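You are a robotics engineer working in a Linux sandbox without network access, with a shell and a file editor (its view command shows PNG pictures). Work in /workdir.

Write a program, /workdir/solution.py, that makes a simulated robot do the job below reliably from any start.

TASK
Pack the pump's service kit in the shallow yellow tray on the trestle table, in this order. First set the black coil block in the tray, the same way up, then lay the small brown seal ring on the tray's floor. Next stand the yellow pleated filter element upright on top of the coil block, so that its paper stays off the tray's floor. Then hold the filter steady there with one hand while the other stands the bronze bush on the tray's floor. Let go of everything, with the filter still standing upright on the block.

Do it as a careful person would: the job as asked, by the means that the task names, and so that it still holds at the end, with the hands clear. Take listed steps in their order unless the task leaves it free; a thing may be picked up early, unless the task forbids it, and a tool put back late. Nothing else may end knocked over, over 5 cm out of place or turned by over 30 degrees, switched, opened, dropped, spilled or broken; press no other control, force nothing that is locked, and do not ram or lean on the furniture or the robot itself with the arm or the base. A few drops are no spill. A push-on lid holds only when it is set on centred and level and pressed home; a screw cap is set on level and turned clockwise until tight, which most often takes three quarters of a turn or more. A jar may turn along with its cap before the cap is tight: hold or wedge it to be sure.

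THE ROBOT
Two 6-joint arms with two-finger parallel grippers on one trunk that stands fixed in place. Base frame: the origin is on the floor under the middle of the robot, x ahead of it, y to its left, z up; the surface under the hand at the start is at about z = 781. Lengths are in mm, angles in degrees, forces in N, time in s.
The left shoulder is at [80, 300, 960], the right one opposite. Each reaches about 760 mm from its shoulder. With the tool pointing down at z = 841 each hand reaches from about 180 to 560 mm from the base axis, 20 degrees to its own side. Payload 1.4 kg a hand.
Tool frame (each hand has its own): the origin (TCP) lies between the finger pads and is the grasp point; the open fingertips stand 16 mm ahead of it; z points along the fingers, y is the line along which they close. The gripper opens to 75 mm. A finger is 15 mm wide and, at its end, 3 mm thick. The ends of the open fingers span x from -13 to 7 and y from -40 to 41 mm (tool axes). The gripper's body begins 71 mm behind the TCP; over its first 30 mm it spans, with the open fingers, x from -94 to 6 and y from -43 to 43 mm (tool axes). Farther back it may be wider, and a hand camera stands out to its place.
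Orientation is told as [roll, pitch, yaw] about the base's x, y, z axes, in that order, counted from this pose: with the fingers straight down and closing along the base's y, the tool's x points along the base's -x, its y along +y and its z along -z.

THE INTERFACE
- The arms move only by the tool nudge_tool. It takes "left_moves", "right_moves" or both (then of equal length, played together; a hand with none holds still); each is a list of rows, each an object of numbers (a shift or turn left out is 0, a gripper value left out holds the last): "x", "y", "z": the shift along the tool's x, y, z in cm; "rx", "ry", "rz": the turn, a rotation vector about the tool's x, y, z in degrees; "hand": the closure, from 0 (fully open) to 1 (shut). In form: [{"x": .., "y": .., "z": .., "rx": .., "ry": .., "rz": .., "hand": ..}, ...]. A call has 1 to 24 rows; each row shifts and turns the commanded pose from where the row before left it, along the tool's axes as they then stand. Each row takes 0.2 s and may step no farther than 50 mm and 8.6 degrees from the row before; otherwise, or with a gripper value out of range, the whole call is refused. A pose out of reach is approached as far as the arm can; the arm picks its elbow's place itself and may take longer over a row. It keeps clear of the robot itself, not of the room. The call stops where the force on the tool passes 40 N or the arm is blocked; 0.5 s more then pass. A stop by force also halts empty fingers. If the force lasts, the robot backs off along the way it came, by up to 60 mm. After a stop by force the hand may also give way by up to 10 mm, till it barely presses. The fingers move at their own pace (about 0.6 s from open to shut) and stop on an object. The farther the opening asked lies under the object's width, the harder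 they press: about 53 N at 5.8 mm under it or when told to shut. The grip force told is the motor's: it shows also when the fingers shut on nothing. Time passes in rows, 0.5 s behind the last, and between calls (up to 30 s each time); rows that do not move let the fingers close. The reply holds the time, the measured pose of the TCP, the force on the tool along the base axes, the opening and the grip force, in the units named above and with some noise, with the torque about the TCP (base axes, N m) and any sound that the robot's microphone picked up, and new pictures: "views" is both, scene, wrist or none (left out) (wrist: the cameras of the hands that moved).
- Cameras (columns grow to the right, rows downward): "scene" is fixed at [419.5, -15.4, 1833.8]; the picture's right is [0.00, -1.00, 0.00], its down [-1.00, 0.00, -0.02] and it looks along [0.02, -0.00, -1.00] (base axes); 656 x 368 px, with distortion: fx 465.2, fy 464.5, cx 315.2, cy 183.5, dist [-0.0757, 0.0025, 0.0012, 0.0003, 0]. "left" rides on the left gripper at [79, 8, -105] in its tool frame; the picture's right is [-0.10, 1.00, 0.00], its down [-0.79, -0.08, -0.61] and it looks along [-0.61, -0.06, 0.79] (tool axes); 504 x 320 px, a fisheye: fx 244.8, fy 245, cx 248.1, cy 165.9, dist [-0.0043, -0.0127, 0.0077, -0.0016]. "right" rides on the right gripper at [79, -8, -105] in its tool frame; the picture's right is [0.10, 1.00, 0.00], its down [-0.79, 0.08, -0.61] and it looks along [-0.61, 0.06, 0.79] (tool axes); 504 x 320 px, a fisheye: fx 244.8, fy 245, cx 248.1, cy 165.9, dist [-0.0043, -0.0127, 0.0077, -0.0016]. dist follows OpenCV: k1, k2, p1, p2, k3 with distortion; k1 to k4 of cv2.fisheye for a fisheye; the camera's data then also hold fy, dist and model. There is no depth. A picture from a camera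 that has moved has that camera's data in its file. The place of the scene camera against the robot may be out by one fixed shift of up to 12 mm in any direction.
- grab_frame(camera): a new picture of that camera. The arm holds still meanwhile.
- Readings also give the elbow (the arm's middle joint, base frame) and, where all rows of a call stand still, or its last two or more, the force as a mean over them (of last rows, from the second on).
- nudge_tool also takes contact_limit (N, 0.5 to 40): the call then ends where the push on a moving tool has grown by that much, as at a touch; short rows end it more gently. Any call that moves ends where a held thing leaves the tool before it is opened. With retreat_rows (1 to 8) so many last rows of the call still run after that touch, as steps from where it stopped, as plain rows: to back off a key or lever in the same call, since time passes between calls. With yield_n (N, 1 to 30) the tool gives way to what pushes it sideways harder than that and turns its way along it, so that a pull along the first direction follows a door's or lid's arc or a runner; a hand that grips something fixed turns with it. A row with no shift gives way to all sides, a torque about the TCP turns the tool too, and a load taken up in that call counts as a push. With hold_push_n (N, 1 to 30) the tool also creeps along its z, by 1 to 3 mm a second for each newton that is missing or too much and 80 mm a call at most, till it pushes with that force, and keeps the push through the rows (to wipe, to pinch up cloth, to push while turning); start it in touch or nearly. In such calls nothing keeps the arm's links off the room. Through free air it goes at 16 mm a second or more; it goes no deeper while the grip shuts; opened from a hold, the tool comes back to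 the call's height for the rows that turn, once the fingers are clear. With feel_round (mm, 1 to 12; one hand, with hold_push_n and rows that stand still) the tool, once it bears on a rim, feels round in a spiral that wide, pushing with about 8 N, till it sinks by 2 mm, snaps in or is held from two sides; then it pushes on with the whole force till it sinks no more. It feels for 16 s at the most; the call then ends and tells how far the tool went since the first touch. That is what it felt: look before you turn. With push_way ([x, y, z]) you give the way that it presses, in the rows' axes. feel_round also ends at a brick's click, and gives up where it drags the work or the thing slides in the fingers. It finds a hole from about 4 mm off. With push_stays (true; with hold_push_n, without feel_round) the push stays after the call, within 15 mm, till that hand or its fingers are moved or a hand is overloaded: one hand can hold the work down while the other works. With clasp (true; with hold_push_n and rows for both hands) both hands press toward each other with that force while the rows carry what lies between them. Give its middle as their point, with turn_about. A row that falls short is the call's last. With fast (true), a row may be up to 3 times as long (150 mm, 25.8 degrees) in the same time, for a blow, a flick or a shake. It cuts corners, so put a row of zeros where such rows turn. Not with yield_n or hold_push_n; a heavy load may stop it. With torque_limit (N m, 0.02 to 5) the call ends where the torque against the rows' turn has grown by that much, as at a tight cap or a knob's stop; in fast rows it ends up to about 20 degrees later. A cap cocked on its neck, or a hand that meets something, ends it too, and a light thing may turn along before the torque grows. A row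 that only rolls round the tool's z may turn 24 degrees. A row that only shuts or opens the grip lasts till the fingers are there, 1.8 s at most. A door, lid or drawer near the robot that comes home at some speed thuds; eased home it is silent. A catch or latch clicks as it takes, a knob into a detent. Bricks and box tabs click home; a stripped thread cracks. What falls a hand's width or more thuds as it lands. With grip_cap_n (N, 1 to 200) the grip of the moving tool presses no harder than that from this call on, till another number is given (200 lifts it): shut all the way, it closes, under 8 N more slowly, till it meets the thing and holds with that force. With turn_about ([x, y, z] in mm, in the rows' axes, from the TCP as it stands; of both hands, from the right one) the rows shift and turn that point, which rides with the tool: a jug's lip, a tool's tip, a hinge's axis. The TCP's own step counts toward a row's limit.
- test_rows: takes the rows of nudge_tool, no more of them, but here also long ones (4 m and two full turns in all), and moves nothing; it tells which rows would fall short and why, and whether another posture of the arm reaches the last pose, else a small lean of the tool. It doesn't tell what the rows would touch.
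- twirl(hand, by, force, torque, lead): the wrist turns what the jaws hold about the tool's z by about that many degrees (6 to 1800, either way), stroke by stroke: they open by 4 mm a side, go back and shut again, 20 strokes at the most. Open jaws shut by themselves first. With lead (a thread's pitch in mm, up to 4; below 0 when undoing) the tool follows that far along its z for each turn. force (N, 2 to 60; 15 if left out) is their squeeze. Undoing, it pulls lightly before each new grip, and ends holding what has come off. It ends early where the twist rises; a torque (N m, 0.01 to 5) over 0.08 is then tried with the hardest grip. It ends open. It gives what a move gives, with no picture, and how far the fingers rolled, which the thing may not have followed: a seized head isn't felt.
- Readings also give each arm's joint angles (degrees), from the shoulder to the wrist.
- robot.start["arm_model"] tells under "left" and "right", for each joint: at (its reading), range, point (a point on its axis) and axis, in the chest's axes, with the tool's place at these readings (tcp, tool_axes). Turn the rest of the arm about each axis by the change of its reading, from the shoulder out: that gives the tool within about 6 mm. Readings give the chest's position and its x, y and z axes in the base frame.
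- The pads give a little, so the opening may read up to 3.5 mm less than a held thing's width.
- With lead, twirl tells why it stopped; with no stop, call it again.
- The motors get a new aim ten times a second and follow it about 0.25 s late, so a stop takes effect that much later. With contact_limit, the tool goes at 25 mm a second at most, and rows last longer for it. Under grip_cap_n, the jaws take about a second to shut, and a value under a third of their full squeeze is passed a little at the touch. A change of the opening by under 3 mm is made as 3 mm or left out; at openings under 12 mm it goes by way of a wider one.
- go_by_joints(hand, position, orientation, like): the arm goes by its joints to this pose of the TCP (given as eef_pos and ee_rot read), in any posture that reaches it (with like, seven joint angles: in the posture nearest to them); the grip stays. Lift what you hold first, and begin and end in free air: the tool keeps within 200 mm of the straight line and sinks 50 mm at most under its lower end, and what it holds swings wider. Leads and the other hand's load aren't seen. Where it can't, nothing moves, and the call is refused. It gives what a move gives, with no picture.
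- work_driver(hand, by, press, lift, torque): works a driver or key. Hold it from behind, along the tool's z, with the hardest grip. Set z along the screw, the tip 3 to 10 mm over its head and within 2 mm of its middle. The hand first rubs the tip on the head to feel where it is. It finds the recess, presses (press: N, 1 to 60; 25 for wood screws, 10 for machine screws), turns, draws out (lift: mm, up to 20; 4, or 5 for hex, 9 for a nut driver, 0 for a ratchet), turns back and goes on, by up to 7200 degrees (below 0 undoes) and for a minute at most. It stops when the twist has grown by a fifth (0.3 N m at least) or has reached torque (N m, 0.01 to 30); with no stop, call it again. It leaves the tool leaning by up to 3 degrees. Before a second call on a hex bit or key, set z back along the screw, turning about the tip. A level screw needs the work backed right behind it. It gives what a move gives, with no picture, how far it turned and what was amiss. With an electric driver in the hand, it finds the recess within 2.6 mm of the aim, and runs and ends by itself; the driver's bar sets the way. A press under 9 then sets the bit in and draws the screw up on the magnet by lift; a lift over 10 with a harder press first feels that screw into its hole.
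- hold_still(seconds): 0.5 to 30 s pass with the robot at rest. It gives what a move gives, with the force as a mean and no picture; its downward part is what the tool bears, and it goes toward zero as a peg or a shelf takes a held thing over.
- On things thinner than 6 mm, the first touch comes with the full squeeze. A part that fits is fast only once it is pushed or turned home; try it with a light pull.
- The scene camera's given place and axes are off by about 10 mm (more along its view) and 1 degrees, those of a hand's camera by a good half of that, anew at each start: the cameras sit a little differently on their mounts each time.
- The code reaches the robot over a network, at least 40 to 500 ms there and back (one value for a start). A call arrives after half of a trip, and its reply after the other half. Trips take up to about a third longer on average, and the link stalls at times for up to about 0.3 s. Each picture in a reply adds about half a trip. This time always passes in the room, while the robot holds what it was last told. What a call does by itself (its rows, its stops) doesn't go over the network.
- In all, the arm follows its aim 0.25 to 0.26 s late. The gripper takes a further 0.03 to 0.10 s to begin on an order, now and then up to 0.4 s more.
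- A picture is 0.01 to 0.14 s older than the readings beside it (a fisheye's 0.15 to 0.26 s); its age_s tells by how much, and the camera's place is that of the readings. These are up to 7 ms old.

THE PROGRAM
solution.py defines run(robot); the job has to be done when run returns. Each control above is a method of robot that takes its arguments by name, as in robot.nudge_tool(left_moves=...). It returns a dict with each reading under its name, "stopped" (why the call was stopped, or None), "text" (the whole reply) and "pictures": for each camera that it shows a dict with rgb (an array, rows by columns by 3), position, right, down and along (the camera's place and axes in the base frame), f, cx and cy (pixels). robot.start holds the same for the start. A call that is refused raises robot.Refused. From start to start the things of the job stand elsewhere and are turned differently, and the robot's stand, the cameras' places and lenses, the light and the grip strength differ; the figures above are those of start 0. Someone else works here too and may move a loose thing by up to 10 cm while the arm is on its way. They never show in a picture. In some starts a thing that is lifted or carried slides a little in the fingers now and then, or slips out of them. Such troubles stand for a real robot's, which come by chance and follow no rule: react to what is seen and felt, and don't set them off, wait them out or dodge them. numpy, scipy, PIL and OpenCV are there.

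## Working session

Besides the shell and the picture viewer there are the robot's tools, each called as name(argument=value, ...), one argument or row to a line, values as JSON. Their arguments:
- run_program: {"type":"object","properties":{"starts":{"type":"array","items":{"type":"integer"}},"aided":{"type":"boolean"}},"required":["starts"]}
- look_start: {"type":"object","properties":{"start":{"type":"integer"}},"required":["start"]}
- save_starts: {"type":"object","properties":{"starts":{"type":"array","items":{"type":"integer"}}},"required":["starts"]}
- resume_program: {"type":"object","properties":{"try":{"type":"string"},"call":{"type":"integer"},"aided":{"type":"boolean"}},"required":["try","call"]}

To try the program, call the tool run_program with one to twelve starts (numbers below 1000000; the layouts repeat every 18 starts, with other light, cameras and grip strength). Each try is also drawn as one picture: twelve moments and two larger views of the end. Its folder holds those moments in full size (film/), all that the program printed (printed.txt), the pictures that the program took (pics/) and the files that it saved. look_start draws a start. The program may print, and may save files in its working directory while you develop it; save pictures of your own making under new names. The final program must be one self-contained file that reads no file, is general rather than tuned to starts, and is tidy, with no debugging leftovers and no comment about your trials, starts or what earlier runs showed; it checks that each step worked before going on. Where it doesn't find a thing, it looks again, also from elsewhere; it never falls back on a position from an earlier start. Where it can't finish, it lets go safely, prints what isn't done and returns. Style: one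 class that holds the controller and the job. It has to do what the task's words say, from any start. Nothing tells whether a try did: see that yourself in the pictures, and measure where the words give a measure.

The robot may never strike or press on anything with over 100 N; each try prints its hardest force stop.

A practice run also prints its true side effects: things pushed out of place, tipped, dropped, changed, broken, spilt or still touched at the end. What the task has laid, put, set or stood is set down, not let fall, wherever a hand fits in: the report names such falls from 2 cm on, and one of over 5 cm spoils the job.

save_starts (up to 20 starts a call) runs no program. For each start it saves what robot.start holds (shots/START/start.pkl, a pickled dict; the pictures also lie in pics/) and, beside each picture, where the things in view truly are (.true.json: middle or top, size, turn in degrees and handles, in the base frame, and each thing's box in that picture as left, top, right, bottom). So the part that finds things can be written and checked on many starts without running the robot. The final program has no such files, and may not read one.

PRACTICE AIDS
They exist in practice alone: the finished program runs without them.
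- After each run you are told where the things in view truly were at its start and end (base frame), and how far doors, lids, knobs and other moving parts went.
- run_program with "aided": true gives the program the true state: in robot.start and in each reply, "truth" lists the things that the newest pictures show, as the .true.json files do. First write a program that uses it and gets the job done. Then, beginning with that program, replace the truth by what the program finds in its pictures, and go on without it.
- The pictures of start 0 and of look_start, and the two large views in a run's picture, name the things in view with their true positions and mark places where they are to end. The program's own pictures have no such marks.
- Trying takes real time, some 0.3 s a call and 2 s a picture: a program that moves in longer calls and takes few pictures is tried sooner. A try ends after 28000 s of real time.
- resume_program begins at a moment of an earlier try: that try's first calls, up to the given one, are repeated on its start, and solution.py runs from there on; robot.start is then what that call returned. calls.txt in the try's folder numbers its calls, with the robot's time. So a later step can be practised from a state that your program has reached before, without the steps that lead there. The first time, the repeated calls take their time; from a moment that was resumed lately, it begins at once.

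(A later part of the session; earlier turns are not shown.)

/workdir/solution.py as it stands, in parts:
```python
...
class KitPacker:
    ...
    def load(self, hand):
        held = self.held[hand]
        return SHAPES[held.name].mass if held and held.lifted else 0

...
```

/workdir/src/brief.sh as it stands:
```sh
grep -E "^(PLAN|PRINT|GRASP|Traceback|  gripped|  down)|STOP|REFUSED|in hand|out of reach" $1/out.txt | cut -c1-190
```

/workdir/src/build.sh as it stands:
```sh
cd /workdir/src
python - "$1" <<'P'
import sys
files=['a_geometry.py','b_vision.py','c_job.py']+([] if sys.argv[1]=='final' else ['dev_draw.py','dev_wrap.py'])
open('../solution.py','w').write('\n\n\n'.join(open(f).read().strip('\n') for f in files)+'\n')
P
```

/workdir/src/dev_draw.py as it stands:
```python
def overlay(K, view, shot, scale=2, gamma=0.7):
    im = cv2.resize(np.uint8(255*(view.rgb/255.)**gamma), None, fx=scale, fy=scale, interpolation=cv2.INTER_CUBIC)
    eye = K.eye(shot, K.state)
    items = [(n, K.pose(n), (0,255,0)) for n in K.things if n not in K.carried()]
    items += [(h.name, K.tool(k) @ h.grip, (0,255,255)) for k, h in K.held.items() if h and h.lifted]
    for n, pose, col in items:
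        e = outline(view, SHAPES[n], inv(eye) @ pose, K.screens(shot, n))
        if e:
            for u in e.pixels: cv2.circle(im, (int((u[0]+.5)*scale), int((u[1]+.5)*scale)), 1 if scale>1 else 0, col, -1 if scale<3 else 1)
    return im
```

```bash
cd /workdir; for d in 021_start409 022_start399 020_start400; do echo == $d; bash src/brief.sh runs/$d | grep -v "in hand" | head -24; done; grep -B8 -A3 "PRINT.*not in the fingers" runs/021_start409/out.txt | cut -c1-200; ps aux --sort=-%cpu | head -4
```

```text
== 021_start409
PLAN coil block () left  (58.0s)
GRASP left coil block
  gripped at [530.5 -26.8 820.1  22.8  38.2] TCP in part [ 3.6  0.  38.8]
    #38 t250 l 11 rows [ 562.7   47.8 1020.7] F [ 0.4  0.6 -0.7] op 0.0 40.5  STOP stopped in row 5 (left hand): the held thing left the tool; the commanded pose is now the measured one
PRINT Trying again: the coil block is not in the fingers.
PLAN coil block () left  (0.1s)
GRASP left coil block
  gripped at [532.7 -27.  819.2  19.2  37.9] TCP in part [-0.2 -0.  38. ]
    #61 t309 l 21 rows [567.5  39.  937.3] F [-0.5  0.7 -0.2] op 0.0 41.8  STOP stopped in row 21 (left hand): the held thing left the tool; the commanded pose is now the measured one
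PRINT Trying again: the coil block is not in the fingers.
PLAN coil block () left  (0.1s)
GRASP left coil block
  gripped at [532.1 -27.1 819.6  18.3  38.3] TCP in part [ 2.3 -0.  38.3]
  down at [570.4 -46.7 837.5  51.9  34.6] part [ 447.2 -115.9  789.4] in tray [-61.   39.9   8.3]
PLAN seal ring () left relay (2.1s)
GRASP left seal ring
  gripped at [476.7  -1.  799.3   0.1  20.5] TCP in part [-2.6 -0.  18.9]
  down at [532.4 -29.  797.6   0.4  20.1] part [527.7  40.6 778.7] in tray [ 33.8 188.2  -2.4]
PLAN seal ring () right  (2.1s)
GRASP right seal ring
  gripped at [576.8  36.5 799.1 -15.5  30.3] TCP in part [-2.6  0.  18.3]
  down at [364.6  15.8 802.8 -15.3  30.8] part [ 413.5 -200.7  784.5] in tray [-103.   -40.3    3.5]
PLAN filter element () left  (0.3s)
GRASP left filter element
== 022_start399
PLAN coil block () left  (56.7s)
GRASP left coil block
  gripped at [469.8 -33.2 818.9 -13.5  38. ] TCP in part [ 1.1  0.  38.1]
  down at [568.1 -46.7 831.2  46.   36.5] part [ 447.4 -113.6  787.5] in tray [ 60.  -35.3   6.6]
PLAN seal ring () left relay (14.8s)
GRASP left seal ring
  gripped at [553.6  -0.4 799.5   0.1  20.2] TCP in part [-3.  -0.  18.7]
  down at [481.2 -32.4 798.5 -14.7  19.7] part [468.4  40.3 779.8] in tray [  40.2 -189.7   -1.1]
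PLAN seal ring () right  (2.0s)
GRASP right seal ring
  gripped at [526.8  39.7 797.8  -0.3  20.2] TCP in part [-5.   0.  17.2]
  down at [455.9  14.3 802.5 -75.8  20.3] part [ 504.1 -191.8  785.4] in tray [ 1.2 42.   4.5]
PLAN filter element () left  (0.5s)
GRASP left filter element
  gripped at [563.9 -22.5 860.9   0.   38.2] TCP in part [ 1.3 -0.  78.7]
  down at [572.6 -46.7 930.2  -0.   36.1] part [ 450.7 -115.   847.6] in tray [ 55.6 -34.6  66.6]
PLAN bush () left relay (19.0s)
GRASP left bush
  gripped at [712.4  -6.7 820.5  -0.   56.2] TCP in part [-5.5  0.  39.8]
  down at [512.8 -30.7 820.   -0.3  56.4] part [502.4  36.9 781.4] in tray [   5.3 -187.1    0.1]
PLAN bush () right  (15.3s)
GRASP right bush
  gripped at [556.7  37.4 806.2 -29.9  30.5] TCP in part [ 0.1  0.  25.3]
GRASP left filter element
== 020_start400
PLAN coil block () left  (58.6s)
GRASP left coil block
  gripped at [448.3 -17.6 818.3  45.4  19.8] TCP in part [-0.1  0.  37.2]
  down at [516.1 -48.2 825.2  57.6  20. ] part [404.  -85.2 788.1] in tray [-60.8  38.1   7.3]
PLAN seal ring () left  (2.4s)
GRASP left seal ring
  gripped at [383.8  -9.3 798.7   0.2  30.7] TCP in part [-4.  -0.  17.7]
  down at [582.6 -52.2 805.4 -30.6  30.6] part [ 417.7 -164.2  787.7] in tray [-59.2 -42.5   6.9]
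PLAN filter element () left  (0.4s)
GRASP left filter element
  gripped at [625.2 -19.7 863.   -0.1  44.4] TCP in part [ 2.4 -0.  81.5]
  down at [523.8 -48.2 932.8  -0.3  45.2] part [407.2 -89.4 852.1] in tray [-56.4  32.7  71.3]
PLAN bush () left  (12.5s)
GRASP right filter element
  gripped at [407.4  31.3 928.1  14.6  38. ] TCP in part [ 1.1 -0.  77.8]
GRASP left bush
  gripped at [621.6  -5.3 805.3  -0.   43.9] TCP in part [-2.7  0.  24.8]
  down at [629.  -37.3 811.5 -30.4  49.4] part [561.6 -85.  792.9] in tray [96.4 11.6 12.2]
PRINT The kit is packed.
      TRUTH moved coil block [526.0, 62.0, 813.0] -> [525.0, 62.0, 837.0] tilt 0
    #36 t245 l 21 rows [532.   59.9 851.6] F [ -1.6   0.8 -16. ] op 59.8 54.3  
         miss [-2.1  1.3 -3.1] [0.1 0.6 0.3]
      in hand: change [-0.5 -0.   0. ] [ 0.   0.1 -0. ] err[ 2.6  0.8 -1.2] yaw0.6 tilt 0.7
    #37 look left want []: tray 0.83, bush 0.76, filt 0.68  (1.5s)
SET DOWN left
      TRUTH moved coil block [525.0, 62.0, 837.0] -> [529.0, 59.0, 813.0] tilt 0
    #38 t250 l 11 rows [ 562.7   47.8 1020.7] F [ 0.4  0.6 -0.7] op 0.0 40.5  STOP stopped in row 5 (left hand): the held thing left the tool; the commanded pose is now the measured one
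PRINT Trying again: the coil block is not in the fingers.
LET GO left
    #39 t252 l 3 rows [ 562.7   47.8 1020.7] F [ 0.6 -0.5  0.4] op 74.6 0.1  
    #40 t255 l 10 rows [ 507.9   57.2 1070.1] F [ 4.9 -2.3  1.4] op 74.6 0.0  
--
         miss [-1.4  2.6 -3.5] [-0.6  0.5 -0.1]
    #58 t300 l 5 rows [534.9  57.5 825.8] F [-1.  -0.1 -1.1] op 74.6 0.1  
         miss [4.  0.4 1.2] [-0.2 -0.7 -0. ]
    #59 t302 l 5 rows [530.8  57.5 823.6] F [ 3.7 -2.1 -1.6] op 74.6 0.1  
         miss [-0.1  0.4 -0.9] [-0.1  0.2 -0.1]
    #60 t304 l 4 rows [530.7  56.8 823.5] F [ 4.1 -2.2  0.1] op 59.8 54.3 {'grip_cap_n': 200} 
  gripped at [532.7 -27.  819.2  19.2  37.9] TCP in part [-0.2 -0.  38. ]
    #61 t309 l 21 rows [567.5  39.  937.3] F [-0.5  0.7 -0.2] op 0.0 41.8  STOP stopped in row 21 (left hand): the held thing left the tool; the commanded pose is now the measured one
PRINT Trying again: the coil block is not in the fingers.
LET GO left
    #62 t311 l 3 rows [568.2  40.1 937.2] F [-0.2  0.   0.1] op 75.0 0.0  
    #63 t314 l 10 rows [515.3  52.5 989.4] F [ 4.2 -2.2  0.4] op 75.0 0.0  
USER       PID %CPU %MEM    VSZ   RSS TTY      STAT START   TIME COMMAND
root      6146  0.4  0.0      0     0 ?        I    08:09   2:55 [kdamond.0]
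root         1  0.3  0.3  66448 14128 ?        S<Ll Dec23   4:18 /process_api --firecracker-init --addr 0.0.0.0:2024 --max-ws-buffer-size 32768 --block-local-connections --log-vsock-port 5002 --control-vsock-port 5001 --listen-vsock-port 2024 --tcp-readiness-only --auth-required
```

```bash
cd /workdir/src; bash build.sh final; cd ..; awk 'length>120' solution.py; python -m pyflakes solution.py 2>&1 | head; python -c "import ast;ast.parse(open('solution.py').read())"; cp solution.py dev/final_v5.py; diff dev/final_v4.py solution.py; grep -nE "open\(|pickle|truth|imwrite" solution.py
```

```text
python3.13: No module named pyflakes
553a554
> STRAIN = 940                       # the load times leverage (kg mm) that the soft arm still carries well
1036a1038,1039
>         tilts = np.degrees(np.arccos(-tools[..., 2, 2].clip(-1, 1)))
>         strain = SHAPES[name].mass * (apart(tools, shoulder(hand)) + 8 * tilts)
1038,1039c1041,1043
<                  + (np.arccos(-tools[..., 2, 2].clip(-1, 1)) / 1.2) ** 2 + 0.3 * (1 - margins[..., 5] / 112) ** 2
<                  + 4 * np.maximum(0, 1 - margins[..., 2] / 18) ** 2 + (np.arange(len(grips)) // len(TILTS))[:, None])
---
>                  + 0.3 * (1 - margins[..., 5] / 112) ** 2 + 4 * np.maximum(0, 1 - margins[..., 2] / 18) ** 2
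>                  + (tilts / 69) ** 2 + (np.maximum(0, strain - STRAIN) / 25) ** 2
>                  + (np.arange(len(grips)) // len(TILTS))[:, None])
```

run_program(
  starts=[507,513,516,518],
  aided=false,
)

```text
start 507: the program ran to its end; ended at 666 s after 253 calls; force stops 0; side effects: none; picture: runs/023_start507/film.png
truly, at the start (base frame, mm): coil block middle [424.0, 92.0, 813.0], turned -47.0 degrees; kit tray middle [504.0, -148.0, 803.0], turned 179.0 degrees; small shaft seal middle [615.0, 296.0, 786.0], turned 94.0 degrees; filter element middle [577.0, 87.0, 841.0], turned 165.0 degrees; large bronze bush middle [762.0, 222.0, 798.0], turned 13.0 degrees; gear pump middle [542.0, -379.0, 837.0], turned -80.0 degrees; yellow rag middle [603.0, -567.0, 792.0], its own corners [[521.0, -515.0, 784.0], [520.0, -527.0, 789.0], [507.0, -537.0, 791.0], [525.0, -513.0, 801.0]], 28% lying open
truly, at the end (base frame, mm): coil block middle [445.0, -109.0, 817.0], turned 0.0 degrees; kit tray middle [504.0, -148.0, 803.0], turned 179.0 degrees; small shaft seal middle [503.0, -187.0, 790.0], turned -27.0 degrees; filter element middle [450.0, -116.0, 910.0], turned 141.0 degrees; large bronze bush middle [606.0, -165.0, 802.0], turned -69.0 degrees; gear pump middle [542.0, -379.0, 837.0], turned -80.0 degrees; yellow rag middle [603.0, -567.0, 792.0], its own corners [[521.0, -515.0, 784.0], [520.0, -527.0, 789.0], [507.0, -537.0, 791.0], [525.0, -513.0, 801.0]], 28% lying open
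The kit is packed.

start 513: the program ran to its end; ended at 510 s after 202 calls; force stops 0; side effects: none; picture: runs/023_start513/film.png
truly, at the start (base frame, mm): coil block middle [539.0, 132.0, 813.0], turned 145.0 degrees; kit tray middle [481.0, -163.0, 803.0], turned 1.0 degrees; small shaft seal middle [372.0, 176.0, 786.0], turned 82.0 degrees; filter element middle [702.0, 16.0, 841.0], turned 49.0 degrees; large bronze bush middle [559.0, -17.0, 798.0], turned -107.0 degrees; gear pump middle [492.0, -429.0, 837.0], turned -80.0 degrees; yellow rag middle [553.0, -617.0, 792.0], its own corners [[471.0, -565.0, 784.0], [470.0, -577.0, 789.0], [457.0, -587.0, 791.0], [475.0, -563.0, 801.0]], 28% lying open
truly, at the end (base frame, mm): coil block middle [423.0, -129.0, 817.0], turned -179.0 degrees; kit tray middle [481.0, -163.0, 803.0], turned 1.0 degrees; small shaft seal middle [576.0, -109.0, 790.0], turned 84.0 degrees; filter element middle [425.0, -135.0, 910.0], turned 22.0 degrees; large bronze bush middle [577.0, -205.0, 802.0], turned -81.0 degrees; gear pump middle [492.0, -429.0, 837.0], turned -80.0 degrees; yellow rag middle [553.0, -617.0, 792.0], its own corners [[471.0, -565.0, 784.0], [470.0, -577.0, 789.0], [457.0, -587.0, 791.0], [475.0, -563.0, 801.0]], 28% lying open; hardener pail middle [500.0, 810.0, 924.0], turned -60.0 degrees
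Trying again: the coil block is not in the fingers.
The kit is packed.

start 516: the program ran to its end; ended at 793 s after 290 calls; force stops 0; side effects: none; picture: runs/023_start516/film.png
truly, at the start (base frame, mm): coil block middle [375.0, 126.0, 813.0], turned -158.0 degrees; kit tray middle [545.0, -157.0, 803.0], turned -25.0 degrees; small shaft seal middle [508.0, 184.0, 786.0], turned 156.0 degrees; filter element middle [705.0, 75.0, 841.0], turned 166.0 degrees; large bronze bush middle [575.0, 54.0, 798.0], turned -78.0 degrees; gear pump middle [492.0, -429.0, 837.0], turned -80.0 degrees; yellow rag middle [553.0, -617.0, 792.0], its own corners [[471.0, -565.0, 784.0], [470.0, -577.0, 789.0], [457.0, -587.0, 791.0], [475.0, -563.0, 801.0]], 28% lying open
truly, at the end (base frame, mm): coil block middle [585.0, -215.0, 817.0], turned 156.0 degrees; kit tray middle [545.0, -157.0, 803.0], turned -25.0 degrees; small shaft seal middle [561.0, -120.0, 790.0], turned 143.0 degrees; filter element middle [586.0, -213.0, 910.0], turned 110.0 degrees; large bronze bush middle [464.0, -101.0, 802.0], turned -82.0 degrees; gear pump middle [492.0, -429.0, 837.0], turned -80.0 degrees; yellow rag middle [553.0, -617.0, 792.0], its own corners [[471.0, -565.0, 784.0], [470.0, -577.0, 789.0], [457.0, -587.0, 791.0], [475.0, -563.0, 801.0]], 28% lying open; hardener pail middle [500.0, 810.0, 924.0], turned -60.0 degrees
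Trying again: the seal ring has moved.
The kit is packed.

start 518: the program ran to its end; ended at 688 s after 254 calls; force stops 0; side effects: none; picture: runs/023_start518/film.png
truly, at the start (base frame, mm): coil block middle [355.0, 72.0, 813.0], turned 159.0 degrees; kit tray middle [450.0, -164.0, 803.0], turned -178.0 degrees; small shaft seal middle [346.0, 235.0, 786.0], turned 47.0 degrees; filter element middle [657.0, 86.0, 841.0], turned 25.0 degrees; large bronze bush middle [614.0, -19.0, 798.0], turned -77.0 degrees; gear pump middle [492.0, -429.0, 837.0], turned -80.0 degrees; yellow rag middle [553.0, -617.0, 792.0], its own corners [[471.0, -565.0, 784.0], [470.0, -577.0, 789.0], [457.0, -587.0, 791.0], [475.0, -563.0, 801.0]], 28% lying open
truly, at the end (base frame, mm): coil block middle [509.0, -123.0, 817.0], turned -177.0 degrees; kit tray middle [450.0, -164.0, 803.0], turned -178.0 degrees; small shaft seal middle [482.0, -203.0, 790.0], turned -98.0 degrees; filter element middle [511.0, -123.0, 910.0], turned 2.0 degrees; large bronze bush middle [349.0, -184.0, 802.0], turned -105.0 degrees; gear pump middle [492.0, -429.0, 837.0], turned -80.0 degrees; yellow rag middle [553.0, -617.0, 792.0], its own corners [[471.0, -565.0, 784.0], [470.0, -577.0, 789.0], [457.0, -587.0, 791.0], [475.0, -563.0, 801.0]], 28% lying open; hardener pail middle [500.0, 810.0, 924.0], turned -60.0 degrees
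The kit is packed.
```

run_program(
  starts=[504,505,506,508,515,517,520,521],
  aided=false,
)

```text
start 504: the program ran to its end; ended at 538 s after 204 calls; force stops 0; side effects: none; picture: runs/024_start504/film.png
truly, at the start (base frame, mm): coil block middle [465.0, -8.0, 813.0], turned 72.0 degrees; kit tray middle [608.0, -253.0, 803.0], turned 2.0 degrees; small shaft seal middle [479.0, 237.0, 786.0], turned -46.0 degrees; filter element middle [634.0, -5.0, 841.0], turned -74.0 degrees; large bronze bush middle [617.0, 118.0, 798.0], turned -155.0 degrees; gear pump middle [492.0, -479.0, 837.0], turned -80.0 degrees; yellow rag middle [553.0, -667.0, 792.0], its own corners [[471.0, -615.0, 784.0], [470.0, -627.0, 789.0], [457.0, -637.0, 791.0], [475.0, -613.0, 801.0]], 28% lying open
truly, at the end (base frame, mm): coil block middle [610.0, -289.0, 817.0], turned 3.0 degrees; kit tray middle [608.0, -253.0, 803.0], turned 2.0 degrees; small shaft seal middle [501.0, -297.0, 790.0], turned -107.0 degrees; filter element middle [613.0, -290.0, 910.0], turned -100.0 degrees; large bronze bush middle [518.0, -214.0, 802.0], turned 176.0 degrees; gear pump middle [492.0, -479.0, 837.0], turned -80.0 degrees; yellow rag middle [553.0, -667.0, 792.0], its own corners [[471.0, -615.0, 784.0], [470.0, -627.0, 789.0], [457.0, -637.0, 791.0], [475.0, -613.0, 801.0]], 28% lying open; hardener pail middle [500.0, 760.0, 924.0], turned -60.0 degrees; pail lid middle [500.0, 760.0, 1075.0], turned -60.0 degrees
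The kit is packed.

start 505: the program ran to its end; ended at 488 s after 173 calls; force stops 0; side effects: none; picture: runs/024_start505/film.png
truly, at the start (base frame, mm): coil block middle [491.0, 28.0, 813.0], turned -24.0 degrees; kit tray middle [554.0, -190.0, 803.0], turned 14.0 degrees; small shaft seal middle [357.0, 92.0, 786.0], turned -143.0 degrees; filter element middle [629.0, 12.0, 841.0], turned -17.0 degrees; large bronze bush middle [629.0, 204.0, 798.0], turned 118.0 degrees; gear pump middle [492.0, -429.0, 837.0], turned -80.0 degrees; yellow rag middle [553.0, -617.0, 792.0], its own corners [[471.0, -565.0, 784.0], [470.0, -577.0, 789.0], [457.0, -587.0, 791.0], [475.0, -563.0, 801.0]], 28% lying open
truly, at the end (base frame, mm): coil block middle [624.0, -210.0, 817.0], turned 14.0 degrees; kit tray middle [554.0, -190.0, 803.0], turned 14.0 degrees; small shaft seal middle [574.0, -143.0, 790.0], turned 122.0 degrees; filter element middle [638.0, -208.0, 910.0], turned -38.0 degrees; large bronze bush middle [461.0, -171.0, 802.0], turned 64.0 degrees; gear pump middle [492.0, -429.0, 837.0], turned -80.0 degrees; yellow rag middle [553.0, -617.0, 792.0], its own corners [[471.0, -565.0, 784.0], [470.0, -577.0, 789.0], [457.0, -587.0, 791.0], [475.0, -563.0, 801.0]], 28% lying open; hardener pail middle [500.0, 810.0, 924.0], turned -60.0 degrees
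The kit is packed.

start 506: the program ran to its end; ended at 560 s after 220 calls; force stops 0; side effects: none; picture: runs/024_start506/film.png
truly, at the start (base frame, mm): coil block middle [368.0, 21.0, 813.0], turned -95.0 degrees; kit tray middle [417.0, -252.0, 803.0], turned 0.0 degrees; small shaft seal middle [488.0, 124.0, 786.0], turned -17.0 degrees; filter element middle [537.0, 24.0, 841.0], turned 170.0 degrees; large bronze bush middle [669.0, 107.0, 798.0], turned -128.0 degrees; gear pump middle [492.0, -479.0, 837.0], turned -80.0 degrees; yellow rag middle [553.0, -667.0, 792.0], its own corners [[471.0, -615.0, 784.0], [470.0, -627.0, 789.0], [457.0, -637.0, 791.0], [475.0, -613.0, 801.0]], 28% lying open
truly, at the end (base frame, mm): coil block middle [479.0, -289.0, 817.0], turned 180.0 degrees; kit tray middle [417.0, -252.0, 803.0], turned 0.0 degrees; small shaft seal middle [445.0, -213.0, 790.0], turned -16.0 degrees; filter element middle [483.0, -287.0, 910.0], turned 139.0 degrees; large bronze bush middle [357.0, -235.0, 802.0], turned -168.0 degrees; gear pump middle [492.0, -479.0, 837.0], turned -80.0 degrees; yellow rag middle [553.0, -667.0, 792.0], its own corners [[471.0, -615.0, 784.0], [470.0, -627.0, 789.0], [457.0, -637.0, 791.0], [475.0, -613.0, 801.0]], 28% lying open; hardener pail middle [500.0, 760.0, 924.0], turned -60.0 degrees; pail lid middle [500.0, 760.0, 1075.0], turned -60.0 degrees
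Trying again: the seal ring has moved.
Trying again: the seal ring is not in the fingers.
The kit is packed.

start 508: the program ran to its end; ended at 461 s after 176 calls; force stops 0; side effects: none; picture: runs/024_start508/film.png
truly, at the start (base frame, mm): coil block middle [415.0, 100.0, 813.0], turned -153.0 degrees; kit tray middle [470.0, -112.0, 803.0], turned 9.0 degrees; small shaft seal middle [446.0, 238.0, 786.0], turned -56.0 degrees; filter element middle [648.0, 89.0, 841.0], turned -64.0 degrees; large bronze bush middle [685.0, 241.0, 798.0], turned -58.0 degrees; gear pump middle [492.0, -379.0, 837.0], turned -80.0 degrees; yellow rag middle [553.0, -567.0, 792.0], its own corners [[471.0, -515.0, 784.0], [470.0, -527.0, 789.0], [457.0, -537.0, 791.0], [475.0, -513.0, 801.0]], 28% lying open
truly, at the end (base frame, mm): coil block middle [418.0, -158.0, 817.0], turned -170.0 degrees; kit tray middle [470.0, -112.0, 803.0], turned 9.0 degrees; small shaft seal middle [404.0, -82.0, 790.0], turned -124.0 degrees; filter element middle [421.0, -162.0, 910.0], turned -97.0 degrees; large bronze bush middle [525.0, -90.0, 802.0], turned -133.0 degrees; gear pump middle [492.0, -379.0, 837.0], turned -80.0 degrees; yellow rag middle [553.0, -567.0, 792.0], its own corners [[471.0, -515.0, 784.0], [470.0, -527.0, 789.0], [457.0, -537.0, 791.0], [475.0, -513.0, 801.0]], 28% lying open
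The kit is packed.

start 515: the program ran to its end; ended at 477 s after 185 calls; force stops 0; side effects: none; picture: runs/024_start515/film.png
truly, at the start (base frame, mm): coil block middle [456.0, 97.0, 813.0], turned 77.0 degrees; kit tray middle [573.0, -113.0, 803.0], turned 179.0 degrees; small shaft seal middle [355.0, 216.0, 786.0], turned -146.0 degrees; filter element middle [634.0, 150.0, 841.0], turned 136.0 degrees; large bronze bush middle [589.0, 250.0, 798.0], turned 162.0 degrees; gear pump middle [492.0, -379.0, 837.0], turned -80.0 degrees; yellow rag middle [553.0, -567.0, 792.0], its own corners [[471.0, -515.0, 784.0], [470.0, -527.0, 789.0], [457.0, -537.0, 791.0], [475.0, -513.0, 801.0]], 28% lying open
truly, at the end (base frame, mm): coil block middle [512.0, -149.0, 817.0], turned -1.0 degrees; kit tray middle [573.0, -113.0, 803.0], turned 179.0 degrees; small shaft seal middle [662.0, -98.0, 790.0], turned 142.0 degrees; filter element middle [513.0, -153.0, 910.0], turned 106.0 degrees; large bronze bush middle [481.0, -70.0, 802.0], turned 80.0 degrees; gear pump middle [492.0, -379.0, 837.0], turned -80.0 degrees; yellow rag middle [553.0, -567.0, 792.0], its own corners [[471.0, -515.0, 784.0], [470.0, -527.0, 789.0], [457.0, -537.0, 791.0], [475.0, -513.0, 801.0]], 28% lying open
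The kit is packed.

start 517: the program ran to its end; ended at 659 s after 253 calls; force stops 0; side effects: none; picture: runs/024_start517/film.png
truly, at the start (base frame, mm): coil block middle [437.0, 28.0, 813.0], turned 175.0 degrees; kit tray middle [506.0, -149.0, 803.0], turned 6.0 degrees; small shaft seal middle [534.0, 289.0, 786.0], turned 174.0 degrees; filter element middle [687.0, 47.0, 841.0], turned 51.0 degrees; large bronze bush middle [544.0, 172.0, 798.0], turned 41.0 degrees; gear pump middle [542.0, -379.0, 837.0], turned -80.0 degrees; yellow rag middle [603.0, -567.0, 792.0], its own corners [[521.0, -515.0, 784.0], [520.0, -527.0, 789.0], [507.0, -537.0, 791.0], [525.0, -513.0, 801.0]], 28% lying open
truly, at the end (base frame, mm): coil block middle [571.0, -180.0, 817.0], turned -174.0 degrees; kit tray middle [506.0, -149.0, 803.0], turned 6.0 degrees; small shaft seal middle [451.0, -209.0, 790.0], turned 43.0 degrees; filter element middle [572.0, -182.0, 910.0], turned 13.0 degrees; large bronze bush middle [416.0, -121.0, 802.0], turned -49.0 degrees; gear pump middle [542.0, -379.0, 837.0], turned -80.0 degrees; yellow rag middle [603.0, -567.0, 792.0], its own corners [[521.0, -515.0, 784.0], [520.0, -527.0, 789.0], [507.0, -537.0, 791.0], [525.0, -513.0, 801.0]], 28% lying open
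Trying again: the coil block is not where it was.
Trying again: the bush is not in the fingers.
The kit is packed.

start 520: the program ran to its end; ended at 510 s after 185 calls; force stops 0; side effects: none; picture: runs/024_start520/film.png
truly, at the start (base frame, mm): coil block middle [297.0, 130.0, 813.0], turned -131.0 degrees; kit tray middle [374.0, -142.0, 803.0], turned -179.0 degrees; small shaft seal middle [480.0, 290.0, 786.0], turned 147.0 degrees; filter element middle [506.0, 182.0, 841.0], turned -84.0 degrees; large bronze bush middle [577.0, 185.0, 798.0], turned 93.0 degrees; gear pump middle [442.0, -379.0, 837.0], turned -80.0 degrees; yellow rag middle [503.0, -567.0, 792.0], its own corners [[421.0, -515.0, 784.0], [420.0, -527.0, 789.0], [407.0, -537.0, 791.0], [425.0, -513.0, 801.0]], 28% lying open
truly, at the end (base frame, mm): coil block middle [375.0, -179.0, 817.0], turned -179.0 degrees; kit tray middle [374.0, -142.0, 803.0], turned -179.0 degrees; small shaft seal middle [314.0, -88.0, 790.0], turned 47.0 degrees; filter element middle [373.0, -175.0, 910.0], turned -126.0 degrees; large bronze bush middle [468.0, -98.0, 802.0], turned 46.0 degrees; gear pump middle [442.0, -379.0, 837.0], turned -80.0 degrees; yellow rag middle [503.0, -567.0, 792.0], its own corners [[421.0, -515.0, 784.0], [420.0, -527.0, 789.0], [407.0, -537.0, 791.0], [425.0, -513.0, 801.0]], 28% lying open
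The kit is packed.

start 521: the program ran to its end; ended at 609 s after 224 calls; force stops 0; side effects: none; picture: runs/024_start521/film.png
truly, at the start (base frame, mm): coil block middle [439.0, -16.0, 813.0], turned -58.0 degrees; kit tray middle [510.0, -220.0, 803.0], turned 178.0 degrees; small shaft seal middle [383.0, 179.0, 786.0], turned -16.0 degrees; filter element middle [559.0, 66.0, 841.0], turned -129.0 degrees; large bronze bush middle [692.0, 142.0, 798.0], turned -63.0 degrees; gear pump middle [492.0, -429.0, 837.0], turned -80.0 degrees; yellow rag middle [553.0, -617.0, 792.0], its own corners [[471.0, -565.0, 784.0], [470.0, -577.0, 789.0], [457.0, -587.0, 791.0], [475.0, -563.0, 801.0]], 28% lying open
truly, at the end (base frame, mm): coil block middle [569.0, -260.0, 817.0], turned 178.0 degrees; kit tray middle [511.0, -220.0, 803.0], turned 178.0 degrees; small shaft seal middle [536.0, -167.0, 790.0], turned -44.0 degrees; filter element middle [574.0, -258.0, 910.0], turned -161.0 degrees; large bronze bush middle [454.0, -202.0, 802.0], turned -115.0 degrees; gear pump middle [492.0, -429.0, 837.0], turned -80.0 degrees; yellow rag middle [553.0, -617.0, 792.0], its own corners [[471.0, -565.0, 784.0], [470.0, -577.0, 789.0], [457.0, -587.0, 791.0], [475.0, -563.0, 801.0]], 28% lying open; hardener pail middle [500.0, 810.0, 924.0], turned -60.0 degrees
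The kit is packed.
```

View /workdir/runs/024_start517/film.png

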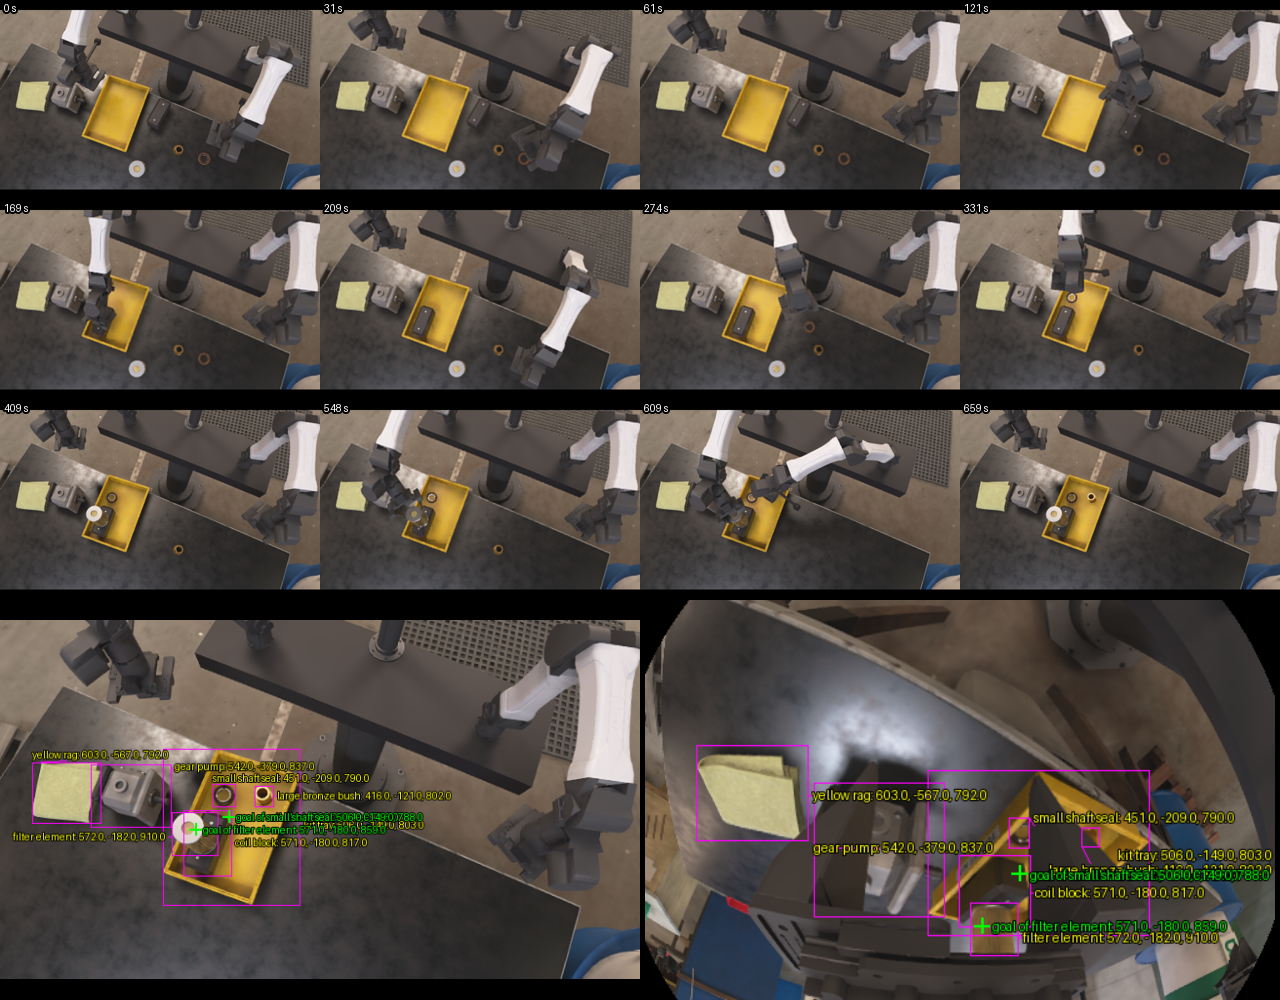

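```bash
cd /workdir; cmp solution.py dev/final_v5.py && cmp solution.py runs/024_start517/solution.py && echo same; python - <<'P'
import cv2,glob,json,numpy as np
ims=[]
for d in sorted(glob.glob('runs/02[34]_start*')):
    sc=sorted(glob.glob(d+'/pics/*_scene.png'))
    for f in sc[-2:]:
        j=json.load(open(f[:-4]+'.json')); im=cv2.imread(f)
        p=np.array([500,-170,830])-j['position']; u=j['f']*(p@j['right'])/(p@j['along'])+j['cx']; v=j['f']*(p@j['down'])/(p@j['along'])+j['cy']
        c=cv2.getRectSubPix(im,(260,230),(float(u),float(v))); c=np.clip(255*(c/255.)**0.75,0,255).astype(np.uint8)
        cv2.putText(c,d[-3:]+(' end' if f==sc[-1] else ' bush'),(4,16),0,0.55,(0,255,0),2); ims.append(c)
cv2.imwrite('/tmp/ends.png',np.vstack([np.hstack(ims[i:i+6]) for i in range(0,24,6)]))
P
```

```text
same
```

View /tmp/ends.png

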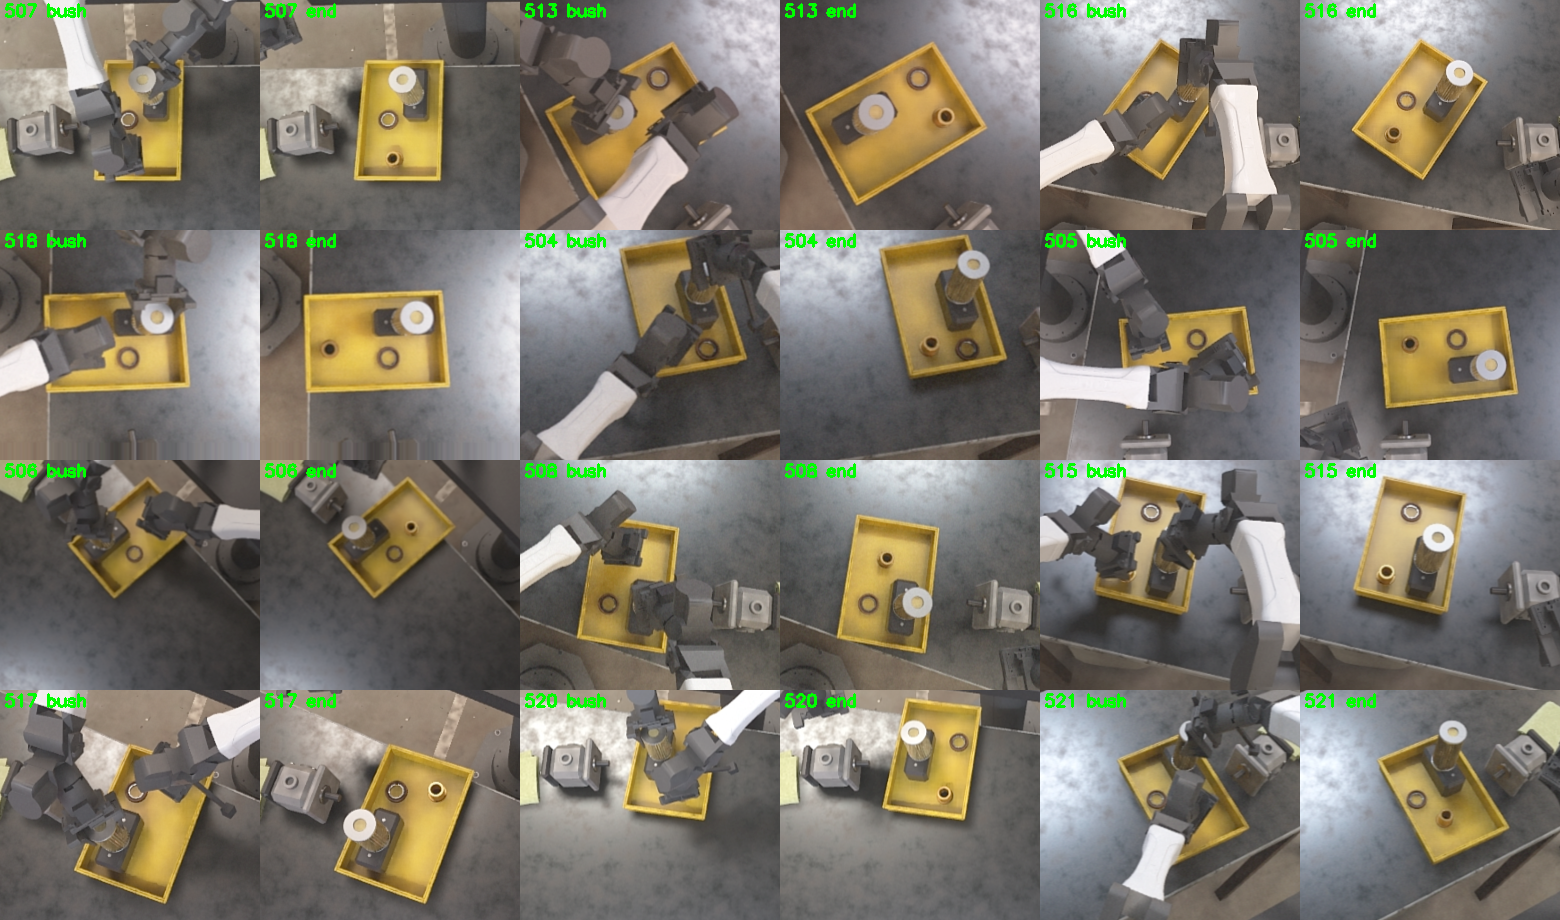

